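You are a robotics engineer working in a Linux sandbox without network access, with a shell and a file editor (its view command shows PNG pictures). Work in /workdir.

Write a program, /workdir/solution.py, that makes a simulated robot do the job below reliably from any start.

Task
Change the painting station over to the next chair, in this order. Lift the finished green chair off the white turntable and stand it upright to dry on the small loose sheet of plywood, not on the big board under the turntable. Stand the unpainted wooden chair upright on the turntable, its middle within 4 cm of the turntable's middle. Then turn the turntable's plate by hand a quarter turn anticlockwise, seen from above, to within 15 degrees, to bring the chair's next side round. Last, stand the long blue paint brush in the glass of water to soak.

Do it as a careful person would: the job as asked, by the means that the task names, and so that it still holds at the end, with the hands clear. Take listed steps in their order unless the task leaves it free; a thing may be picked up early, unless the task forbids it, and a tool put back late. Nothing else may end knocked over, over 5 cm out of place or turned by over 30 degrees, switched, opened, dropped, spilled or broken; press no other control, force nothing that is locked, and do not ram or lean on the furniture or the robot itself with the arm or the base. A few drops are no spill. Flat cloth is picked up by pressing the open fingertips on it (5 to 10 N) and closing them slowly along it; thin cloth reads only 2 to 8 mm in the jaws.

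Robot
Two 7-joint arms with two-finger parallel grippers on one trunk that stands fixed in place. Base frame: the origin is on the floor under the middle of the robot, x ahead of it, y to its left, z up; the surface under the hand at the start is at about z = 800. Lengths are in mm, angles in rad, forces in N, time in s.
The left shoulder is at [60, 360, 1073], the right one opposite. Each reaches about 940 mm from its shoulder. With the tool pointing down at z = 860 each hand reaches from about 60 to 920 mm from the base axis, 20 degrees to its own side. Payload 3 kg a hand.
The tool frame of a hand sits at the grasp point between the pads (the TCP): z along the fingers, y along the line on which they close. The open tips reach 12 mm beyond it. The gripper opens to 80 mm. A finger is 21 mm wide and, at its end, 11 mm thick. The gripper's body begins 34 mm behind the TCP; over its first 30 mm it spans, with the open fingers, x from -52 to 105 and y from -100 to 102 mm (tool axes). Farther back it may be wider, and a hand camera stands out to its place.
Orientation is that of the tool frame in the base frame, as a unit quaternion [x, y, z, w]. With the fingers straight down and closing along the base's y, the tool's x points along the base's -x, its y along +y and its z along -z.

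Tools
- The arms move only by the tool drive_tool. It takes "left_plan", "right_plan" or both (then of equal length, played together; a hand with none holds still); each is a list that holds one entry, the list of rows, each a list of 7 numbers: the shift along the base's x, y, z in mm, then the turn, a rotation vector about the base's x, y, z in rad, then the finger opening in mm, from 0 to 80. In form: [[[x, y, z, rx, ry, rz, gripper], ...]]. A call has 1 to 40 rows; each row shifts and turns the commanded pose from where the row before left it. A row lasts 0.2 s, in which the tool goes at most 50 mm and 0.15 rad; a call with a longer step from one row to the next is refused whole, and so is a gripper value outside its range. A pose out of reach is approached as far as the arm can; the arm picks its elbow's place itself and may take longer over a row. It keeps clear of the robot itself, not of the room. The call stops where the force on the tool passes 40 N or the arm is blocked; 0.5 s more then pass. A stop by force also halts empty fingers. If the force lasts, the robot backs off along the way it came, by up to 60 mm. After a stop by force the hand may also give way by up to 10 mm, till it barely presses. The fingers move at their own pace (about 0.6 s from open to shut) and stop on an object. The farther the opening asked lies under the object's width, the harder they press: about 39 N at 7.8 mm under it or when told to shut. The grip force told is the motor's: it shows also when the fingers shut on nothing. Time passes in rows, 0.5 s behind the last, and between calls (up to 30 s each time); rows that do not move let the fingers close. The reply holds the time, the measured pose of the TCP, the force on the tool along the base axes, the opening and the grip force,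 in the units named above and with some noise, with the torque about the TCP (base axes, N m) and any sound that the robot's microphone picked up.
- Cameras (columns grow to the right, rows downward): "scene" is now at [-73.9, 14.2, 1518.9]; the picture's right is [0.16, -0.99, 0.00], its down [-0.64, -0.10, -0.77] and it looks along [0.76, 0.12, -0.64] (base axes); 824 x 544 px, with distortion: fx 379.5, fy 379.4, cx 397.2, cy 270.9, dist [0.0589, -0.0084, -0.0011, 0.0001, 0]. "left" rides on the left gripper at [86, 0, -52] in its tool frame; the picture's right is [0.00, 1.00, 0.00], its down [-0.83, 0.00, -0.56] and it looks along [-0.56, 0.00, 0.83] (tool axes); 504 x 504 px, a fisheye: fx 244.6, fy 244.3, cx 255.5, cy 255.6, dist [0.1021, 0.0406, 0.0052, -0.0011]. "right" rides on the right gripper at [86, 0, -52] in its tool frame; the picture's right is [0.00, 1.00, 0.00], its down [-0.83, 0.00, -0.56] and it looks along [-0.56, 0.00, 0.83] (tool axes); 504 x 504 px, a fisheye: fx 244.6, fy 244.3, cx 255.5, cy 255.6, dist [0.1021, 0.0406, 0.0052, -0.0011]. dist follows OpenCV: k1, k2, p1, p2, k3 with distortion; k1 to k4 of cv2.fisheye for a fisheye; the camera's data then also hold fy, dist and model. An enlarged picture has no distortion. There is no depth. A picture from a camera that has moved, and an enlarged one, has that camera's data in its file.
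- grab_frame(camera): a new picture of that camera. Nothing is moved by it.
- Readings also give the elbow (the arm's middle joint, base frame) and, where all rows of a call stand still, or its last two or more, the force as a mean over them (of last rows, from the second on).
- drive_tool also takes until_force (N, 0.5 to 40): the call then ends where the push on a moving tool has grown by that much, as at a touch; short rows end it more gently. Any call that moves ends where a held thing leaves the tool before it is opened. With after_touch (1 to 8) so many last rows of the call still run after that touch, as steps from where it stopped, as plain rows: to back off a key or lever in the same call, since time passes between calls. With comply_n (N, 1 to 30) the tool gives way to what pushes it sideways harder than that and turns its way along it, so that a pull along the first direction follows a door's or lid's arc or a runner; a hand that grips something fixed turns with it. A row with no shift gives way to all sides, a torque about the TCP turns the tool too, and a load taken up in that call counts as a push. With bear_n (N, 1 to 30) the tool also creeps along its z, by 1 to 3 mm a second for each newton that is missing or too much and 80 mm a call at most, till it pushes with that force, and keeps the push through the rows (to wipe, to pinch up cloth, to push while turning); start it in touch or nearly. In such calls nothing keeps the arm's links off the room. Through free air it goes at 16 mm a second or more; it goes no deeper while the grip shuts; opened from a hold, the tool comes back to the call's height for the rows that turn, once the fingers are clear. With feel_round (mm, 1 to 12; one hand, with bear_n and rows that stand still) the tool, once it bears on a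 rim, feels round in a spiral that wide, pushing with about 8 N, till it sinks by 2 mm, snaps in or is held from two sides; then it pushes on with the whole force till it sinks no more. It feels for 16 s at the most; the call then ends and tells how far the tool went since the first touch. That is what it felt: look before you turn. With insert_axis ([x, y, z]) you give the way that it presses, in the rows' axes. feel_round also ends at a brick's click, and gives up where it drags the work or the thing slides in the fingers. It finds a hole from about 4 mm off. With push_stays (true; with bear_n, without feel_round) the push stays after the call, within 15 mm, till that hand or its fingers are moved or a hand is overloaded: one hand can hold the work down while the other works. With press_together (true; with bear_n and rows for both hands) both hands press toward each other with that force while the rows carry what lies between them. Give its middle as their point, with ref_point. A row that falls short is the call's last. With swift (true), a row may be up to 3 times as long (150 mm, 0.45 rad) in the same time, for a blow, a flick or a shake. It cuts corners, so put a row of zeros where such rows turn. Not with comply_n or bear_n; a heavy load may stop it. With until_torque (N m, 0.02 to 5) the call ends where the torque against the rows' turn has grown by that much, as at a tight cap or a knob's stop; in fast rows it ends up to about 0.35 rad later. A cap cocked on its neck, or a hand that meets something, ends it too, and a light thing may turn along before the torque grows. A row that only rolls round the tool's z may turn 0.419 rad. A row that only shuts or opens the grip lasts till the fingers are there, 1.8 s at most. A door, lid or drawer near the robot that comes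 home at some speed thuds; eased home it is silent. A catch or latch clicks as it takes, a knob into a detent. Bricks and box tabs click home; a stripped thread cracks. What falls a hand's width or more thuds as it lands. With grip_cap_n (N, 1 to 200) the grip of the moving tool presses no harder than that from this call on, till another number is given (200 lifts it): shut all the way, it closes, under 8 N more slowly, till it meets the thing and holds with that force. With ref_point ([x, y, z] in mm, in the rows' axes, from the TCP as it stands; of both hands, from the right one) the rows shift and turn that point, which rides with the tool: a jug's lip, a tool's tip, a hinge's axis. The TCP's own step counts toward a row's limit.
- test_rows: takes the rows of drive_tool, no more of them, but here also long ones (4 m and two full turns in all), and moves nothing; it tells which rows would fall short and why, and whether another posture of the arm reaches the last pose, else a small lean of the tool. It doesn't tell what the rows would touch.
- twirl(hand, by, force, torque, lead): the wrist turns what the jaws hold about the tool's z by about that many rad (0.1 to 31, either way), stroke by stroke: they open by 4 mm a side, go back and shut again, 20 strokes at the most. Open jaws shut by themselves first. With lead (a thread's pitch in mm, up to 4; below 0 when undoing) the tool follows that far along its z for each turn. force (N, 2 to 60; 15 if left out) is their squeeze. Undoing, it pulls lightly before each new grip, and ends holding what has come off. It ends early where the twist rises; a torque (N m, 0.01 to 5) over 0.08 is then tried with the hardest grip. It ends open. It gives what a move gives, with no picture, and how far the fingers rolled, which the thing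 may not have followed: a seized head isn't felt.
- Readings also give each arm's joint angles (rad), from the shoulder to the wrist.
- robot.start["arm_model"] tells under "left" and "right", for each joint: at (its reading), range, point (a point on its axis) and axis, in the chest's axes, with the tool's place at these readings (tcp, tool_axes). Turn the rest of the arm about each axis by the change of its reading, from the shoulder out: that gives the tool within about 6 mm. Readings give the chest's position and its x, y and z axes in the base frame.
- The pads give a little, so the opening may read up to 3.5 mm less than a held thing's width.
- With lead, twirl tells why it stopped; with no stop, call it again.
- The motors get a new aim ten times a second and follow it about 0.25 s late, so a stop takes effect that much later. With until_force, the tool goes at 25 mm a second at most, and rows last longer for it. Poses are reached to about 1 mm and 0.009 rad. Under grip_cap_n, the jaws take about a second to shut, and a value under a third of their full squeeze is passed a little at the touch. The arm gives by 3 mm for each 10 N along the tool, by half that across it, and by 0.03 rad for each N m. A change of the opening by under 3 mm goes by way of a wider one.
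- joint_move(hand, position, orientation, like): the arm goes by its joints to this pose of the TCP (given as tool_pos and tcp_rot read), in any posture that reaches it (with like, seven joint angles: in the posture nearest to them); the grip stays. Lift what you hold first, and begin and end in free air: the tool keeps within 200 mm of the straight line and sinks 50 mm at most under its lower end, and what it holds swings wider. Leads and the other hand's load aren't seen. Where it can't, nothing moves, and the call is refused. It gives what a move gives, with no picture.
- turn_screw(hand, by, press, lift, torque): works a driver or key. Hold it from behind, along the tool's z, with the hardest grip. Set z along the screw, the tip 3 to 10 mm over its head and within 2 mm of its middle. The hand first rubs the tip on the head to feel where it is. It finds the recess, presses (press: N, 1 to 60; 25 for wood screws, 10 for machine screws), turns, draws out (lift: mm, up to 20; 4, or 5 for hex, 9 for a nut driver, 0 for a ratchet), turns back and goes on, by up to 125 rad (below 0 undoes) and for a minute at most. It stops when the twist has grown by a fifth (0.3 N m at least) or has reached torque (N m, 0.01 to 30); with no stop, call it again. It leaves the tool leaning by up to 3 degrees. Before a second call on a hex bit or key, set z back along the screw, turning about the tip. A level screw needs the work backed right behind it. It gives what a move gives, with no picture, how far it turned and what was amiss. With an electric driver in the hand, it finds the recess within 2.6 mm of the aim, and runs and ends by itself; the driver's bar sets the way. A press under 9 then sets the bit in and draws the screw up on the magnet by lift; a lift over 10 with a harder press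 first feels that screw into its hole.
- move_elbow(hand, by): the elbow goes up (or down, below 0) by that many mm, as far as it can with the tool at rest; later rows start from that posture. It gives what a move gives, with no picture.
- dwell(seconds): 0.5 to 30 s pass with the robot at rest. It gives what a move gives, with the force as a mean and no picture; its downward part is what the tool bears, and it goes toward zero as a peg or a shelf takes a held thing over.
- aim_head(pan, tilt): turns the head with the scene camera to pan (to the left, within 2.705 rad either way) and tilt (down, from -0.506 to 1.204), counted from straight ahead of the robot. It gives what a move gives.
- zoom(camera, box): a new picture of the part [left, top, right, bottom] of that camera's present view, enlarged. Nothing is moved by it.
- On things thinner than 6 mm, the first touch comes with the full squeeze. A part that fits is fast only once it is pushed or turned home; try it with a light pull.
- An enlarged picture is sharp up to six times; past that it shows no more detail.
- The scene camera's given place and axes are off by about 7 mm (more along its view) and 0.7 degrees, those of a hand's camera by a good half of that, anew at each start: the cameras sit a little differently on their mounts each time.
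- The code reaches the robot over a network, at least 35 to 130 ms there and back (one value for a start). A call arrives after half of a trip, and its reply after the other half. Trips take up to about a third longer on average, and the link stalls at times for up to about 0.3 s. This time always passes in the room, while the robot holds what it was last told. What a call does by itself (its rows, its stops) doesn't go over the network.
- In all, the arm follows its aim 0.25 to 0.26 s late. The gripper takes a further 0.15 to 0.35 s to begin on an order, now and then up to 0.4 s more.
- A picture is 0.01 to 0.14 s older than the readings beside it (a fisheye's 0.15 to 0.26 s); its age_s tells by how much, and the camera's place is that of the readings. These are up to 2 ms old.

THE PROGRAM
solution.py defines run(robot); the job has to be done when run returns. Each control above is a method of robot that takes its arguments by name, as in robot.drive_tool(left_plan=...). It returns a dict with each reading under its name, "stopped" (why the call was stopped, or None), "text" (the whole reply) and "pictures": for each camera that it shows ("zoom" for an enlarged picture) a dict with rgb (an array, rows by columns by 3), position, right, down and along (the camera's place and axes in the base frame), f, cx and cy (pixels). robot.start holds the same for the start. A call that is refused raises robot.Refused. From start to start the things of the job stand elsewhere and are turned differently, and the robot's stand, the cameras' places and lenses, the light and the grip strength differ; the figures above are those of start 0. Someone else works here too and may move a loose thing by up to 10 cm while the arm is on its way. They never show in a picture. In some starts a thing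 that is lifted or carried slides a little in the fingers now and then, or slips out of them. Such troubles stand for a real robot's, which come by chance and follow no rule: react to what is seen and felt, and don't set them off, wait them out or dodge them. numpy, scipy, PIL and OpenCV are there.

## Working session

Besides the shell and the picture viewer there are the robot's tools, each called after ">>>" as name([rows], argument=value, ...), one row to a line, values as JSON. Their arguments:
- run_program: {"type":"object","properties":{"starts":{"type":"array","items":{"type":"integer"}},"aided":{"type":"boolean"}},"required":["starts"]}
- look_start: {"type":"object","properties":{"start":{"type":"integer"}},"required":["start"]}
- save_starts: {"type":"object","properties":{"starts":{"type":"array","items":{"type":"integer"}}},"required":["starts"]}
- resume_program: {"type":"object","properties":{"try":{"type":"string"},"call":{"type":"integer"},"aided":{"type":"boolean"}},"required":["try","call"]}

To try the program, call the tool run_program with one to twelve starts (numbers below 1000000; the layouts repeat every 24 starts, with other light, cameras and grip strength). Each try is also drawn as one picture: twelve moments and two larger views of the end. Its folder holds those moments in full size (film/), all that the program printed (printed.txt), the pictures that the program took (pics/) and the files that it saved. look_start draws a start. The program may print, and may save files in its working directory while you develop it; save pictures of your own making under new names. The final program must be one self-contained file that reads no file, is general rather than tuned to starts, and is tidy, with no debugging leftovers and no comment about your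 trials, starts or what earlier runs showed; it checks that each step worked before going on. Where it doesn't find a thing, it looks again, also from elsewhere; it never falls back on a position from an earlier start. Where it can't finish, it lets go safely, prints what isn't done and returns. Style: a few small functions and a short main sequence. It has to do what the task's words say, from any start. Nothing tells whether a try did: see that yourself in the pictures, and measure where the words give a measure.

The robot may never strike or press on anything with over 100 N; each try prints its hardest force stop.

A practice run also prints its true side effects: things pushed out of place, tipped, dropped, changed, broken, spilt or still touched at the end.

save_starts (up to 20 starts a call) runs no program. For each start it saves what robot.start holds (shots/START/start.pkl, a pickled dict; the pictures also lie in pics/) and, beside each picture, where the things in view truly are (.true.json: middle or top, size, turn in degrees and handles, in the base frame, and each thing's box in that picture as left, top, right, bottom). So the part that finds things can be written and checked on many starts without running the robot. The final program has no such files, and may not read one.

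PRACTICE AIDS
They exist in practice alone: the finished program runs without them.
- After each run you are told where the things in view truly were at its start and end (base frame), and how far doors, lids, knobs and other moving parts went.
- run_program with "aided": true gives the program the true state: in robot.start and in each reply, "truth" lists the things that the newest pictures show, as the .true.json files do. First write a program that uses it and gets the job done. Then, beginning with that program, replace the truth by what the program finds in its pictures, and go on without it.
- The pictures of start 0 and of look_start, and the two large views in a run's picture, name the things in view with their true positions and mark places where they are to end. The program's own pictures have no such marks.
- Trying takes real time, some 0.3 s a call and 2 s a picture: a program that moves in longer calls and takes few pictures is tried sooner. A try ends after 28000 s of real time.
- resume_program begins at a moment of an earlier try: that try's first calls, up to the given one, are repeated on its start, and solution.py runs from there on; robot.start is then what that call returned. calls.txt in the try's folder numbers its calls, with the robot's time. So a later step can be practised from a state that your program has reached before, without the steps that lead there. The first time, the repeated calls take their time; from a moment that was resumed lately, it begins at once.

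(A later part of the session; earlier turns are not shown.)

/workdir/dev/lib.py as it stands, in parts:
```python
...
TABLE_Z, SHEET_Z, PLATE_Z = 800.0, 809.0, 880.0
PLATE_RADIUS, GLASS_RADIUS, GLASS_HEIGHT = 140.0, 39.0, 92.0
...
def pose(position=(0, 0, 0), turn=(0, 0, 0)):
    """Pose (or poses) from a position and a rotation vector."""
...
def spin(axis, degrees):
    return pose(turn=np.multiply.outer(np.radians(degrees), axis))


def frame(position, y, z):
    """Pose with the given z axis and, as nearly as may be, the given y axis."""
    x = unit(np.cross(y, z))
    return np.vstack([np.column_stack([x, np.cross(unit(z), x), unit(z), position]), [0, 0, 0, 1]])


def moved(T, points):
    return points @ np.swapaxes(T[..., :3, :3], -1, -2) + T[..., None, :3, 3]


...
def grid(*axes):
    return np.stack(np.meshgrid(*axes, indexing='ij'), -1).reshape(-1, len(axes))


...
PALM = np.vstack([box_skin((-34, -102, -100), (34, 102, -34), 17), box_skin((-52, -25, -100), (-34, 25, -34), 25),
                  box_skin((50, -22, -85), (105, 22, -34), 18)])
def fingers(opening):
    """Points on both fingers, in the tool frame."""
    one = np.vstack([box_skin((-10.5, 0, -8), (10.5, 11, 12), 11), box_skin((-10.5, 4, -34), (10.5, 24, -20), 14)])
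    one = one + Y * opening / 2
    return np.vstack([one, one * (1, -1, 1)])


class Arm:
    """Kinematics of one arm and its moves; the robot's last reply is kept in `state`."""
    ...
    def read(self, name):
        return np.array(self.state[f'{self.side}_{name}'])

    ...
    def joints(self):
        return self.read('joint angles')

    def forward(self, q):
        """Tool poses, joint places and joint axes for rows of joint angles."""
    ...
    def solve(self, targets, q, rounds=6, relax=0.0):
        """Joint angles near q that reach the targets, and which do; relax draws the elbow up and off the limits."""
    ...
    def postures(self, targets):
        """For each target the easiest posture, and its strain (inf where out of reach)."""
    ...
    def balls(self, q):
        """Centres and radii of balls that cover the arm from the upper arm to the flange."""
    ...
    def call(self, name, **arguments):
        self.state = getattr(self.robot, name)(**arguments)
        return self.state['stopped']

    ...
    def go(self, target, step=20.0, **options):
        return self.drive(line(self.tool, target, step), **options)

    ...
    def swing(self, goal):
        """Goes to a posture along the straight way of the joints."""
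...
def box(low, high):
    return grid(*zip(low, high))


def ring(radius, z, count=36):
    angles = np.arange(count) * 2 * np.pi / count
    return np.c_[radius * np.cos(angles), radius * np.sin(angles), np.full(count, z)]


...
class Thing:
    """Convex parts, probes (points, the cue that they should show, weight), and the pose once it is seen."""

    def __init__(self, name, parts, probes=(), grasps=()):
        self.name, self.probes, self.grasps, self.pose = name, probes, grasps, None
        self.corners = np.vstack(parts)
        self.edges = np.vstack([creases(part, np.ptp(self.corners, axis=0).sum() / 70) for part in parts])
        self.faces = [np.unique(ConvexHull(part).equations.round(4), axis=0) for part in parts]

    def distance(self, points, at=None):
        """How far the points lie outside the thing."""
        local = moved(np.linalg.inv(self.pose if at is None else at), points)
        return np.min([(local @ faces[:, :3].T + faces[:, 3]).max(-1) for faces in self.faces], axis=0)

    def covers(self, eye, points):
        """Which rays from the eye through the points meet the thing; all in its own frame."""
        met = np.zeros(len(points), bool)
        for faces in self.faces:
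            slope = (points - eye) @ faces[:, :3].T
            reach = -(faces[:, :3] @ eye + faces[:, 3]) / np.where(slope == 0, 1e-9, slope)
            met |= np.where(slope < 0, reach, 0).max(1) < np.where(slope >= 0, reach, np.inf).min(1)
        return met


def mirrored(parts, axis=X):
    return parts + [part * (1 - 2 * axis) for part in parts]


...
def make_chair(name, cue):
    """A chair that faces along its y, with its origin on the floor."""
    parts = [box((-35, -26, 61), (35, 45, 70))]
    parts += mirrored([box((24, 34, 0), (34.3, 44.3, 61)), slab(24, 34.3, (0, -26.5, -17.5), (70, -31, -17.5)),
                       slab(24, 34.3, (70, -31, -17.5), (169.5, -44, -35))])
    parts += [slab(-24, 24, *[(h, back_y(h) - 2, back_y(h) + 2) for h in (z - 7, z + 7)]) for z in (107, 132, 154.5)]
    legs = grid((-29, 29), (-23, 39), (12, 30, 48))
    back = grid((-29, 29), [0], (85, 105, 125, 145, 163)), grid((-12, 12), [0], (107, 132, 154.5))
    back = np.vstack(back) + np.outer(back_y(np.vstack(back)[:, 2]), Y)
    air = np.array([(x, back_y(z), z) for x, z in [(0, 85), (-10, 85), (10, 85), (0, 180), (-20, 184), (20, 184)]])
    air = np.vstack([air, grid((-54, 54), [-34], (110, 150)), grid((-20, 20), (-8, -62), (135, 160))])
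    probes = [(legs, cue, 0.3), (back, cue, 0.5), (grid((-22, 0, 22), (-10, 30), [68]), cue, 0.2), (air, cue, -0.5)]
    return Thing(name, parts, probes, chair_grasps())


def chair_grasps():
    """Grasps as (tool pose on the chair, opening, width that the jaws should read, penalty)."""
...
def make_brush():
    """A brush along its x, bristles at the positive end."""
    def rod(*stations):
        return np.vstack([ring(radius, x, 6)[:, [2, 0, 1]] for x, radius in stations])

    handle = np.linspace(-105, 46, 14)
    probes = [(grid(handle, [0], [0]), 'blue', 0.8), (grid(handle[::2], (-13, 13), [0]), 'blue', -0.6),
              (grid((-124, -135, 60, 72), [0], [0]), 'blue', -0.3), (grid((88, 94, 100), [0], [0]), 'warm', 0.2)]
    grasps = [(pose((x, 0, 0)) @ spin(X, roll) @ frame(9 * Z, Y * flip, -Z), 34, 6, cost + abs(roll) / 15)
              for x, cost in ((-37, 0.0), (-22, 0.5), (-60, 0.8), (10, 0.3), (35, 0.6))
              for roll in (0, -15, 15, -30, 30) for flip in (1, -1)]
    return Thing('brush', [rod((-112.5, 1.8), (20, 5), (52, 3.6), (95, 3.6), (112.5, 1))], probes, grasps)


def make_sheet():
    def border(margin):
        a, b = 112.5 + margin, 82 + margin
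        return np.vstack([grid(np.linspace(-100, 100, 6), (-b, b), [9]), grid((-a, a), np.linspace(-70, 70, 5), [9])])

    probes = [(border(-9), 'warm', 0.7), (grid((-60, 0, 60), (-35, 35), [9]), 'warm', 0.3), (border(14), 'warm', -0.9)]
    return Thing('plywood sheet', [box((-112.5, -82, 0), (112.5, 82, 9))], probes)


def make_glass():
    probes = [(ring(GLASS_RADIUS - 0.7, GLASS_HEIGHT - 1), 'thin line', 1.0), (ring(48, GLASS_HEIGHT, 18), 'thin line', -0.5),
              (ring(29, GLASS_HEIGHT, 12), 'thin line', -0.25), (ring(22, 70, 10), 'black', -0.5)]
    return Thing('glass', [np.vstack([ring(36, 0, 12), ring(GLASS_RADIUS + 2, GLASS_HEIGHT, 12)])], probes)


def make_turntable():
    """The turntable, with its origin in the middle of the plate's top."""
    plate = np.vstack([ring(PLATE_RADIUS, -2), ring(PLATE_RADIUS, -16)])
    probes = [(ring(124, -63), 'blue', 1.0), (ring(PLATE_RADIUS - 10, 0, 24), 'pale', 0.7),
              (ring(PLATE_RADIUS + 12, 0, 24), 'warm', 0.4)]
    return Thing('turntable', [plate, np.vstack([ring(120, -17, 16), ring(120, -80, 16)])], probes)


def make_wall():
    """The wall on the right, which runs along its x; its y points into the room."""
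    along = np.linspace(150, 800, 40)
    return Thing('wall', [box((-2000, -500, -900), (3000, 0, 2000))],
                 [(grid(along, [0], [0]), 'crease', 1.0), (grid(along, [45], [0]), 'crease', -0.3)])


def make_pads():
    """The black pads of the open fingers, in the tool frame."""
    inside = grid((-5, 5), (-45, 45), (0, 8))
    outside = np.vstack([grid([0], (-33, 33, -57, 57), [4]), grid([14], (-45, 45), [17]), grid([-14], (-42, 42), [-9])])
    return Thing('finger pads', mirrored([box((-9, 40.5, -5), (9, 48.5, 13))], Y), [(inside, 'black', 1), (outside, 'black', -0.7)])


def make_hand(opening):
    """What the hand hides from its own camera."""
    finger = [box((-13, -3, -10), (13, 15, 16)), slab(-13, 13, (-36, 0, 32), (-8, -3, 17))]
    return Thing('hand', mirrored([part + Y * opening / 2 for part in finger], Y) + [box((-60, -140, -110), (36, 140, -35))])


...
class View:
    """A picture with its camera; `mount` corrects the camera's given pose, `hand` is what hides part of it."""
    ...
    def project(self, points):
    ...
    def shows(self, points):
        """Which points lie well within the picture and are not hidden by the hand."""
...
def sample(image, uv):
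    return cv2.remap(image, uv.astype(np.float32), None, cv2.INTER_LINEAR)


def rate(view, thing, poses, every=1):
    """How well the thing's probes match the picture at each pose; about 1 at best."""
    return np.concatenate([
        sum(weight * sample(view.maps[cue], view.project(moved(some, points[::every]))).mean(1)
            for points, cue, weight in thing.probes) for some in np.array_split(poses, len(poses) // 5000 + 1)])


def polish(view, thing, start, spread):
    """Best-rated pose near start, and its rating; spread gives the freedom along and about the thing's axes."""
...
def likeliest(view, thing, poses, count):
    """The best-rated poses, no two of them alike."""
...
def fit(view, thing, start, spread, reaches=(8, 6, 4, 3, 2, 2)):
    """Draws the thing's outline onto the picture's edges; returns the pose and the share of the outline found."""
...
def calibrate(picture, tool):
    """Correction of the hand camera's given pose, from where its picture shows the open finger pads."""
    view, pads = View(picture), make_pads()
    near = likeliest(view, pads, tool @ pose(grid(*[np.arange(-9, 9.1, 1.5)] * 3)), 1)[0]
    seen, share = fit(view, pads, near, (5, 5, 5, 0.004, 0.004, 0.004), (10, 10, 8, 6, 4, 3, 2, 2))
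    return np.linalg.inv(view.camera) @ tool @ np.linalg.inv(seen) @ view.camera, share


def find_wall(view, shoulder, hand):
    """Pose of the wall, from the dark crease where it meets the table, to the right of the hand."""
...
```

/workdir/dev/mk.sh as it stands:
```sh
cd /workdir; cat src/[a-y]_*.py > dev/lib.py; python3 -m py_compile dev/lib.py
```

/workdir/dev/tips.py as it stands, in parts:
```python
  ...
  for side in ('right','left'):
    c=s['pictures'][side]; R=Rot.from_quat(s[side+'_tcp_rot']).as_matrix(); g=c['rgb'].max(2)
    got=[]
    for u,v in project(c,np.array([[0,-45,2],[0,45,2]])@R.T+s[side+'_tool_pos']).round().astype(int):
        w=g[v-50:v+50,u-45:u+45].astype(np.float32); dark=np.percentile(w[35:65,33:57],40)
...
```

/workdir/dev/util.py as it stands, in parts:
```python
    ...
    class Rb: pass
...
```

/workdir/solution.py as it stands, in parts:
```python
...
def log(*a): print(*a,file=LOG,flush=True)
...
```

```bash
cd /workdir; python3 - <<'E'
s=open('src/c_things.py').read()
a=s.index('def make_pads'); b=s.index('def make_hand')
s=s[:a]+'''def make_pads():
    """The black pads of the open fingers, in the tool frame."""
    inside = grid((-5, 5), (-45, 45), (0, 6))
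    outside = np.vstack([grid([0], (-34, 34, -56, 56), [4]), grid([12], (-46, 46), [14]), grid([-12], (-44, 44), [-6])])
    return Thing('finger pads', mirrored([box((-9, 40.3, -4.1), (9, 49, 10))], Y),
                 [(inside, 'black', 1), (outside, 'black', -0.7)])


'''+s[b:]
s=s.replace('''    """Convex parts, probes (points, the cue that they should show, weight), and the pose once it is seen."""

    def __init__(self, name, parts, probes=(), grasps=()):
        self.name, self.probes, self.grasps, self.pose = name, probes, grasps, None
''','''    """A shape of convex parts, with its pose once it has been seen.

    probes: (points, the cue that they should show, weight); heart: (point, cue) that is sure to show;
    steps: mm and degrees between the poses that a search tries; rests: the ways in which it may lie;
    sure: the score from which a sighting is believed; outlined: whether its outline is fitted too.
    """

    def __init__(self, name, parts, probes=(), heart=None, steps=(4, 360), sure=0.5, outlined=True,
                 grasps=(), rests=(np.eye(4),)):
        self.name, self.probes, self.heart, self.steps, self.sure = name, probes, heart, steps, sure
        self.outlined, self.grasps, self.rests, self.pose = outlined, grasps, rests, None
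''')
s=s.replace("    return Thing(name, parts, probes, chair_grasps())","""    rests = [np.eye(4), spin(Y, 90), spin(Y, -90), spin(X, 96), spin(X, -129), spin(X, -90)]
    return Thing(name, parts, probes, (np.array([0, 9, 67]), cue.replace('wood', 'warm')), (6, 10),
                 grasps=chair_grasps(), rests=rests)""")
s=s.replace("(112.5, 1))], probes, grasps)","(112.5, 1))], probes,\n                 (np.zeros(3), 'blue'), (3, 3), outlined=False, grasps=grasps)")
s=s.replace("(112.5, 82, 9))], probes)","(112.5, 82, 9))], probes, (9 * Z, 'warm'), (10, 6))")
s=s.replace("GLASS_HEIGHT, 12)])], probes)","GLASS_HEIGHT, 12)])], probes,\n                 steps=(3, 360), sure=0.3, outlined=False)")
s=s.replace('''    """The turntable, with its origin in the middle of the plate's top."""
    plate = np.vstack([ring(PLATE_RADIUS, -2), ring(PLATE_RADIUS, -16)])
    probes = [(ring(124, -63), 'blue', 1.0), (ring(PLATE_RADIUS - 10, 0, 24), 'pale', 0.7),
              (ring(PLATE_RADIUS + 12, 0, 24), 'warm', 0.4)]
    return Thing('turntable', [plate, np.vstack([ring(120, -17, 16), ring(120, -80, 16)])], probes)
''','''    plate = np.vstack([ring(PLATE_RADIUS, 78), ring(PLATE_RADIUS, 64)])
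    probes = [(ring(124, 17), 'blue', 1.0), (ring(PLATE_RADIUS - 10, 80, 24), 'pale', 0.7),
              (ring(PLATE_RADIUS + 12, 80, 24), 'warm', 0.4)]
    turntable = Thing('turntable', [plate], probes, steps=(5, 360))
    return turntable
''')
open('src/c_things.py','w').write(s)
E
cat > src/e_find.py <<'E'

def resting(view, thing, spots, rests):
    """Poses in which the thing could rest on the spots, as far as the picture allows."""
    poses = []
    for rest in rests:
        heart, cue = thing.heart or (np.zeros(3), None)
        lift = max(0.0, -moved(rest, thing.corners)[:, 2].min())
        centres = spots + (lift + (rest[:3, :3] @ heart)[2]) * Z
        if cue:
            centres = centres[sample(view.maps[cue], view.project(centres[:, None]))[:, 0] > 0.15] if len(centres) else centres
        turns = spin(Z, np.arange(0, 360, thing.steps[1])) @ rest @ pose(-heart)
        poses.append((pose(centres)[:, None] @ turns).reshape(-1, 4, 4))
    return np.concatenate(poses)


def settle(view, thing, start, slack):
    """Refines a likely pose; returns it with its score. slack is its freedom off the level, in mm."""
    round_thing = thing.steps[1] == 360
    at, rating = start, rate(view, thing, start[None])[0]
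    if thing.outlined:
        at, share = fit(view, thing, start, (15, 15, slack, slack / 60, slack / 60, 0 if round_thing else 0.2))
        return at, (share + rate(view, thing, at[None])[0]) / 2
    return polish(view, thing, start, np.array([3, 3, 0, 0, 0, 0 if round_thing else 0.03]))


def spot(view, thing, poses, slack=0.0, count=8):
    """Best pose of the thing in the picture, starting from the likeliest of these, and its score."""
    starts = likeliest(view, thing, poses, count) if len(poses) else []
    return max([settle(view, thing, start, slack) for start in starts], key=lambda found: found[1], default=(None, 0.0))

E
cat > src/f_station.py <<'E'

# ---------------------------------------------------------------- the station

class Station:
    """What is known of the room, and the working (right) arm's moves among it."""

    def __init__(self, robot):
        self.robot, self.arm, self.idle = robot, Arm(robot, 'right'), Arm(robot, 'left')
        self.green, self.wooden = make_chair('green chair', 'green'), make_chair('wooden chair', 'wood')
        self.turntable, self.sheet, self.glass, self.brush = make_turntable(), make_sheet(), make_glass(), make_brush()
        self.things = [self.turntable, self.sheet, self.glass, self.brush, self.green, self.wooden]
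        self.wall, self.mount, self.eyes, self.held = make_wall(), np.eye(4), [], None
        picture = robot.start['pictures']['right']
        self.lens = np.linalg.inv(self.arm.tool) @ frame(picture['position'], picture['down'], picture['along'])

    def room(self, ahead, aside, z=TABLE_Z):
        """The point that far along the wall from the shoulder, and that far out from it."""
        return moved(self.wall.pose, np.array([[ahead, aside, z - TABLE_Z]]))[0]

    def clearance(self, q, opening, touched=None, floor=TABLE_Z):
        """Least distance of the arm and hand from everything, for each row of joint angles."""
        tools = self.arm.forward(q)[0]
        centres, radii = self.arm.balls(q)
        points = np.concatenate([centres, moved(tools, PALM), moved(tools, fingers(opening))], 1)
        radii = np.r_[radii, np.zeros(points.shape[1] - len(radii))]
        solid = centres.shape[1] + len(PALM)
        if any(thing.pose is None for thing in self.things):
            floor = PLATE_Z + 180
        gaps = [(self.wall.distance(points) - radii).min(1), (points[..., 2] - radii)[:, :solid].min(1) - floor - 8,
                points[..., 2].min(1) - floor + (40 if touched else 0)]
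        for thing in self.things:
            if thing.pose is not None and thing is not self.held:
                last = solid if thing is touched else None
                gaps.append((thing.distance(points[:, :last]) - radii[:last]).min(1))
        own = np.linalg.norm(points[:, 8:] - self.arm.shoulder.clip(max=np.where(Z, 0, np.inf)) - points[:, 8:, 2:].clip(max=self.arm.shoulder[2]) * Z, axis=2)
        gaps.append((own - radii[8:]).min(1) - 130)
        other, other_radii = self.idle.balls(self.idle.joints[None])
        other = np.vstack([other[0], self.idle.shoulder - np.outer([0, 150, 300], Z)])
        other_radii = np.r_[other_radii + 25, 160, 110, 110]
        gaps.append((np.linalg.norm(points[:, ::3, None] - other, axis=3) - radii[::3, None] - other_radii).min((1, 2)))
        return np.min(gaps, axis=0)

    def route(self, goal):
        """Postures by which the empty hand gets to the goal posture, well clear of everything."""
        arm, start = self.arm, self.arm.joints
        ends = np.array([start, goal])
        want = np.minimum(self.clearance(ends, 80) - 2, 35)
        shifts = [self.wall.pose[:3, :3] @ s for s in ([-30, 30, 60], [-70, 90, 130], [-150, 200, 200])]
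        tools = arm.forward(ends)[0]
        outs, ins = [[[]] + [[q] for q in arm.solve(pose(shifts) @ tool, np.tile(end, (3, 1)), 12)[0]]
                     for end, tool in zip(ends, tools)]
        between = arm.forward(ends.mean(0, keepdims=True))[0][0]
        between[:3, 3] = self.room(430, 420, 1250)
        hubs = [[], list(arm.solve(between[None], ends.mean(0, keepdims=True), 20, 0.3)[0])]
        for hub, (out, into) in itertools.product(hubs, sorted(itertools.product(range(4), repeat=2), key=sum)):
            stops = [start] + outs[out] + hub + ins[into] + [goal]
            way = np.vstack([np.linspace(a, b, int(np.abs(b - a).max() / 0.07) + 2) for a, b in zip(stops, stops[1:])])
            off = np.linalg.norm(arm.forward(way)[0][:, None, :3, 3] - tools[:, :3, 3], axis=2)
            if (self.clearance(way, 80) > np.minimum(35, (want + 0.1 * off).min(1))).all():
                return stops[1:]
        return None

    def travel(self, goal):
        stops = self.route(goal)
        for q in stops or []:
            self.arm.swing(q)
        return stops is not None

    def look(self):
        """A picture by the working hand's camera, once the arm is at rest."""
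        self.arm.call('dwell', seconds=0.5)
        hand = make_hand(float(self.arm.read('width')))
        hand.pose = self.arm.tool
        return View(self.robot.grab_frame(camera='right')['pictures']['right'], self.mount, hand)

    def look_at(self, point, distance, fresh=False):
        """Moves the camera to see the point from that far; fresh asks for a side that it has not seen lately."""
        turns, leans, rolls = grid(np.arange(0, 360, 30), (12, 30, 48), np.arange(0, 360, 90)).T
        cameras = pose(point) @ spin(Z, turns) @ spin(Y, 180 - leans) @ spin(Z, rolls) @ pose(-distance * Z) @ spin(X, -14)
        q, cost = self.arm.postures(cameras @ np.linalg.inv(self.lens))
        cost += 0.25 * np.linalg.norm(q - self.arm.joints, axis=1) + np.abs(leans - 25) / 60
        for eye in self.eyes[-6:] if fresh else []:
            cost += 3 * np.exp(-(np.linalg.norm(cameras[:, :3, 3] - eye, axis=1) / 170) ** 2)
        for i in np.argsort(cost)[:np.isfinite(cost).sum()]:
            if self.clearance(q[i][None], 80)[0] > 45 and self.travel(q[i]):
                break
        view = self.look()
        self.eyes.append(view.camera[:3, 3])
        return view

    def spots(self, view, step, centre=None, radius=150):
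        """Points of the table, the sheet and the plate that the picture shows, all or round a centre."""
        if centre is None:
            centre, radius = self.room(500, 450), 700
        across = np.arange(-radius, radius, step)
        spots = grid(across, across, [TABLE_Z]) + centre * (1, 1, 0)
        spots = spots[self.wall.distance(spots) > 0]
        for support, top in ((self.sheet, SHEET_Z), (self.turntable, PLATE_Z)):
            if support.pose is not None:
                spots[support.distance(spots * (1, 1, 0) + (top - 5) * Z) < 0, 2] = top
        return spots[view.shows(spots + 40 * Z)]

    def park_idle_arm(self):
        idle = self.idle
        q, strain = idle.postures((pose(idle.shoulder + (130, 250, 150)) @ spin(Y, 180))[None])
        idle.go(pose(max(0, 1200 - idle.tool[2, 3]) * Z) @ idle.tool, step=40)
        idle.swing(q[0])

E
cat > dev/exp3.py <<'E'
import pickle
def run(robot):
    s=Station(robot); arm=s.arm; T={t['name']:t for t in robot.start['truth']}; out=[]
    p=robot.start['pictures']['right']; s.mount,share=calibrate(p,arm.tool)
    s.wall.pose,sc=find_wall(View(p,s.mount),arm.shoulder,arm.tool[:3,3])
    s.park_idle_arm()
    for pt,d,fresh in [((330,300),470,0),((700,220),470,0),((330,680),470,0),((640,130),430,1),((850,190),400,1),((300,300),420,1)]:
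        v=s.look_at(s.room(*pt),d,fresh); out.append((v.picture,v.hand.pose))
    T.update({t['name']:t for t in robot.grab_frame(camera='scene')['truth']})
    pickle.dump((out,s.mount,s.wall.pose),open('views.pkl','wb'))
E
sh dev/mk.sh; cat > dev/sim.py <<'E'
# kinematic stand-in for the robot, to catch slips of the pen before a try
from util import *
class Fake:
    class Refused(Exception): pass
    def __init__(self,i):
        Rb,self.T=start(i); self.start=dict(Rb.start); self.start['truth']=list(self.T.values()); self.s=dict(self.start); self.arms={k:Arm(self,k) for k in('left','right')}; self.n=0; self.log=[]
    def put(self,side,q):
        T=self.arms[side].forward(q[None])[0][0]; self.s=dict(self.s); self.s.update({side+'_joint angles':list(q),side+'_tool_pos':list(T[:3,3]),side+'_tcp_rot':list(Rotation.from_matrix(T[:3,:3]).as_quat())}); self.n+=1; return self.s
    def joint_move(self,hand,position,orientation,like): self.log.append((hand,np.round(position))); return self.put(hand,np.array(like))
    def drive_tool(self,**k):
        side='left' if 'left_plan' in k else 'right'; a=self.arms[side]; a.state=self.s; T=a.tool; q=a.joints
        for r in k[side+'_plan'][0]:
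            assert np.linalg.norm(r[:3])<=50 and np.linalg.norm(r[3:6])<=.15
            p=T[:3,3]+r[:3]; T=pose(turn=r[3:6])@T; T[:3,3]=p; q=a.solve(T[None],q[None],8)[0][0]
        self.s[side+'_width']=r[6]; return self.put(side,q)
    def dwell(self,**k): return self.s
    def grab_frame(self,camera): return self.s
    def test_rows(self,**k): return {'text':'ok'}
E
cd dev; cat > t4.py <<'E'
from sim import *
exec(open('exp3.py').read())
for i in (0,10,13):
    f=Fake(i); t=time.time(); run(f); print(i,time.time()-t,[(h[0],p.astype(int).tolist()) for h,p in f.log])
E
python3 t4.py; cd ..; cat dev/lib.py dev/exp3.py > solution.py
```

```text
0 5.677362442016602 [('l', [516, 478, 1297]), ('l', [190, 610, 1223]), ('r', [453, -307, 1183]), ('r', [619, -306, 1171]), ('r', [499, -20, 1170]), ('r', [249, 154, 1171]), ('r', [701, -276, 1136]), ('r', [517, -158, 1226]), ('r', [361, -111, 1127])]
10 6.621225833892822 [('l', [493, 442, 1277]), ('l', [190, 610, 1223]), ('r', [108, -639, 1170]), ('r', [192, -772, 1204]), ('r', [331, -887, 1170]), ('r', [397, -442, 1170]), ('r', [366, -884, 1144]), ('r', [333, -833, 1139]), ('r', [307, -777, 1133]), ('r', [288, -718, 1127])]
13 6.879434585571289 [('l', [497, 440, 1286]), ('l', [190, 610, 1223]), ('r', [375, -285, 1196]), ('r', [621, -352, 1171]), ('r', [388, -35, 1171]), ('r', [704, -306, 1131]), ('r', [629, -268, 1140]), ('r', [546, -239, 1139]), ('r', [460, -215, 1128])]
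```

```bash
cd /workdir; ls; ls src dev runs; wc -l src/*.py; cat src/a_geom.py src/b_arm.py
```

```text
__pycache__
dev
pics
runs
shots
solution.py
src
start0
dev:
__pycache__
cam.py
chk.py
exp1.py
exp2.py
exp3.py
exph.py
fitchair.py
lib.py
m0.png
m1.png
m2.png
mk.sh
model0.py
mont.py
o0.png
o1.png
o2.png
sim.py
summ.py
t1.py
t2.py
t3.py
t4.py
tips.py
util.py
views.pkl

runs:
003_start0
004_start0
005_start0
006_start0

src:
a_geom.py
b_arm.py
c_things.py
d_vision.py
e_find.py
f_station.py
   73 src/a_geom.py
  122 src/b_arm.py
  157 src/c_things.py
  147 src/d_vision.py
   30 src/e_find.py
  108 src/f_station.py
  637 total
"""Changes the painting station over to the next chair. Lengths in mm, poses as 4x4 matrices."""
import itertools

import cv2
import numpy as np
from scipy.spatial import ConvexHull
from scipy.spatial.transform import Rotation

X, Y, Z = np.eye(3)
TABLE_Z, SHEET_Z, PLATE_Z = 800.0, 809.0, 880.0
PLATE_RADIUS, GLASS_RADIUS, GLASS_HEIGHT = 140.0, 39.0, 92.0


class Failed(Exception):
    """A step could not be done."""


# ---------------------------------------------------------------- geometry

def unit(v):
    return v / (np.linalg.norm(v, axis=-1, keepdims=True) + 1e-12)


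def pose(position=(0, 0, 0), turn=(0, 0, 0)):
    """Pose (or poses) from a position and a rotation vector."""
    position, turn = np.broadcast_arrays(np.array(position, float), np.array(turn, float))
    T = np.tile(np.eye(4), position.shape[:-1] + (1, 1))
    T[..., :3, :3] = Rotation.from_rotvec(turn.reshape(-1, 3).copy()).as_matrix().reshape(T[..., :3, :3].shape)
    T[..., :3, 3] = position
    return T


def spin(axis, degrees):
    return pose(turn=np.multiply.outer(np.radians(degrees), axis))


def frame(position, y, z):
    """Pose with the given z axis and, as nearly as may be, the given y axis."""
    x = unit(np.cross(y, z))
    return np.vstack([np.column_stack([x, np.cross(unit(z), x), unit(z), position]), [0, 0, 0, 1]])


def moved(T, points):
    return points @ np.swapaxes(T[..., :3, :3], -1, -2) + T[..., None, :3, 3]


def turn_between(A, B):
    """Rotation vector, in base axes, that takes A's orientation to B's."""
    return Rotation.from_matrix(B[..., :3, :3] @ np.swapaxes(A[..., :3, :3], -1, -2)).as_rotvec()


def gap(A, B):
    """Distance in mm and angle in degrees between two poses."""
    return np.linalg.norm(A[:3, 3] - B[:3, 3]), np.degrees(np.linalg.norm(turn_between(A, B)))


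def line(A, B, step=20.0, step_turn=0.08):
    """Evenly spaced poses from A (left out) to B."""
    shift, turn = B[:3, 3] - A[:3, 3], turn_between(A, B)
    count = int(max(np.linalg.norm(shift) / step, np.linalg.norm(turn) / step_turn)) + 1
    share = np.arange(1, count + 1)[:, None] / count
    return pose(A[:3, 3] + share * shift, share * turn) @ pose(turn=turn_between(np.eye(4), A))


def grid(*axes):
    return np.stack(np.meshgrid(*axes, indexing='ij'), -1).reshape(-1, len(axes))


def box_skin(low, high, step):
    """Points on the surface of a box."""
    points = grid(*[np.linspace(a, b, int(abs(b - a) / step) + 2) for a, b in zip(low, high)])
    return points[(np.isclose(points, low) | np.isclose(points, high)).any(1)]


# ---------------------------------------------------------------- the arm

PALM = np.vstack([box_skin((-34, -102, -100), (34, 102, -34), 17), box_skin((-52, -25, -100), (-34, 25, -34), 25),
                  box_skin((50, -22, -85), (105, 22, -34), 18)])


def fingers(opening):
    """Points on both fingers, in the tool frame."""
    one = np.vstack([box_skin((-10.5, 0, -8), (10.5, 11, 12), 11), box_skin((-10.5, 4, -34), (10.5, 24, -20), 14)])
    one = one + Y * opening / 2
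    return np.vstack([one, one * (1, -1, 1)])


class Arm:
    """Kinematics of one arm and its moves; the robot's last reply is kept in `state`."""

    def __init__(self, robot, side):
        model = robot.start['arm_model'][side]
        chest = np.array(robot.start['chest position'])
        self.robot, self.side, self.state, self.opening = robot, side, robot.start, 80.0
        self.home, self.axes = np.array(model['at']), unit(np.array(model['axis']))
        self.points = model['point'] + chest
        self.low, self.high = np.array(model['range']).T + [[0.06], [-0.06]]
        self.low[3] = 0.52
        self.tool_home = frame(model['tcp'] + chest, *np.array(model['tool_axes'])[1:])
        self.shoulder = self.points[0]

    def read(self, name):
        return np.array(self.state[f'{self.side}_{name}'])

    @property
    def tool(self):
        return pose(self.read('tool_pos'), Rotation.from_quat(self.read('tcp_rot')).as_rotvec())

    @property
    def joints(self):
        return self.read('joint angles')

    def forward(self, q):
        """Tool poses, joint places and joint axes for rows of joint angles."""
        links = pose(self.points, (q - self.home)[..., None] * self.axes) @ pose(-self.points)
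        for j in range(1, 7):
            links[:, j] = links[:, j - 1] @ links[:, j]
        turned = links[..., :3, :3]
        return (links[:, 6] @ self.tool_home, np.einsum('njab,jb->nja', turned, self.points) + links[..., :3, 3],
                np.einsum('njab,jb->nja', turned, self.axes))

    def solve(self, targets, q, rounds=6, relax=0.0):
        """Joint angles near q that reach the targets, and which do; relax draws the elbow up and off the limits."""
        for _ in range(rounds):
            tool, places, axes = self.forward(q)
            error = np.hstack([(targets[:, :3, 3] - tool[:, :3, 3]) / 300, turn_between(tool, targets)])
            J = np.concatenate([np.cross(axes, tool[:, None, :3, 3] - places) / 300, axes], 2).transpose(0, 2, 1)
            wish = relax * (np.clip(q, self.low + 0.5, self.high - 0.5) - q - q * (0, 0, 0.4, 0, 0.1, 0, 0))
            damping = (1e-4 + 0.05 * (error ** 2).sum(1))[:, None, None] * np.eye(6)
            step = wish + (J.mT @ np.linalg.solve(J @ J.mT + damping, error[..., None] - J @ wish[..., None]))[..., 0]
            q = np.clip(q + step / np.maximum(1, np.abs(step).max(1, keepdims=True) / 0.5), self.low, self.high)
        return q, np.linalg.norm(error, axis=1) < 0.006

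    def postures(self, targets):
        """For each target the easiest posture, and its strain (inf where out of reach)."""
        seeds = np.tile(self.home, (3 * len(targets), 1))
        seeds[:, 6] = np.tile(self.low[6] + np.array([0.15, 0.5, 0.85]) * (self.high[6] - self.low[6]), len(targets))
        goals = np.repeat(targets, 3, 0)
        q, reached = self.solve(goals, self.solve(goals, seeds, 24, 0.4)[0])
        tight = np.maximum(0, 1 - np.minimum(q - self.low, self.high - q) / 0.4)
        strain = np.where(reached, (tight ** 2).sum(1) + 0.15 * q[:, 2] ** 2 + 0.08 * q[:, 4] ** 2, np.inf).reshape(-1, 3)
        return q.reshape(-1, 3, 7)[np.arange(len(targets)), strain.argmin(1)], strain.min(1)

    def follow(self, q, path):
        """Joint angles along a path of tool poses, or None where the arm can't follow it."""
        track = [q]
        for target in path:
            q, reached = self.solve(target[None], track[-1][None], 7)
            if not reached[0] or np.abs(q[0] - track[-1]).max() > 0.6:
                return None
            track.append(q[0])
        return np.array(track[1:])

    def balls(self, q):
        """Centres and radii of balls that cover the arm from the upper arm to the flange."""
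        tool, places, axes = self.forward(q)
        elbow, wrist, last, along = places[:, 3], places[:, 5], places[:, 6], tool[:, :3, 2]
        centres = [places[:, 2], elbow + 30 * axes[:, 3], elbow - 30 * axes[:, 3], wrist + 35 * axes[:, 5],
                   wrist - 35 * axes[:, 5]] + [elbow + s * (wrist - elbow) for s in (0.25, 0.5, 0.75)]
        centres += [tool[:, :3, 3] - back * along for back in (130, 170, 210, 240)]
        return np.stack(centres, 1), np.array([65, 65, 65, 58, 58, 78, 78, 78, 52, 52, 52, 50])

    def call(self, name, **arguments):
        self.state = getattr(self.robot, name)(**arguments)
        return self.state['stopped']

    def drive(self, path, **options):
        """Leads the tool through the poses; returns why it was stopped, or None."""
        for first in range(0, len(path), 40):
            poses = np.concatenate([[self.tool], path[first:first + 40]])
            rows = np.c_[np.diff(poses[:, :3, 3], axis=0), turn_between(poses[:-1], poses[1:]),
                         np.full(len(poses) - 1, self.opening)]
            if self.call('drive_tool', **{f'{self.side}_plan': [rows.tolist()]}, **options):
                return self.state['stopped']
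        return None

    def go(self, target, step=20.0, **options):
        return self.drive(line(self.tool, target, step), **options)

    def grip(self, opening, **options):
        """Moves the fingers and returns the opening that they reach."""
        self.opening = float(opening)
        self.call('drive_tool', **{f'{self.side}_plan': [[[0.0] * 6 + [self.opening]] * 6]}, **options)
        return float(self.read('width'))

    def swing(self, goal):
        """Goes to a posture along the straight way of the joints."""
        start = self.joints
        hops = int(np.abs(goal - start).max() / 0.9) + 1
        for q in np.linspace(start, goal, hops + 1)[1:]:
            tool = self.forward(q[None])[0][0]
            if self.call('joint_move', hand=self.side, position=tool[:3, 3].tolist(), like=q.tolist(),
                         orientation=Rotation.from_matrix(tool[:3, :3]).as_quat().tolist()):
                raise Failed(f"the arm was stopped on its way: {self.state['stopped']}")
```

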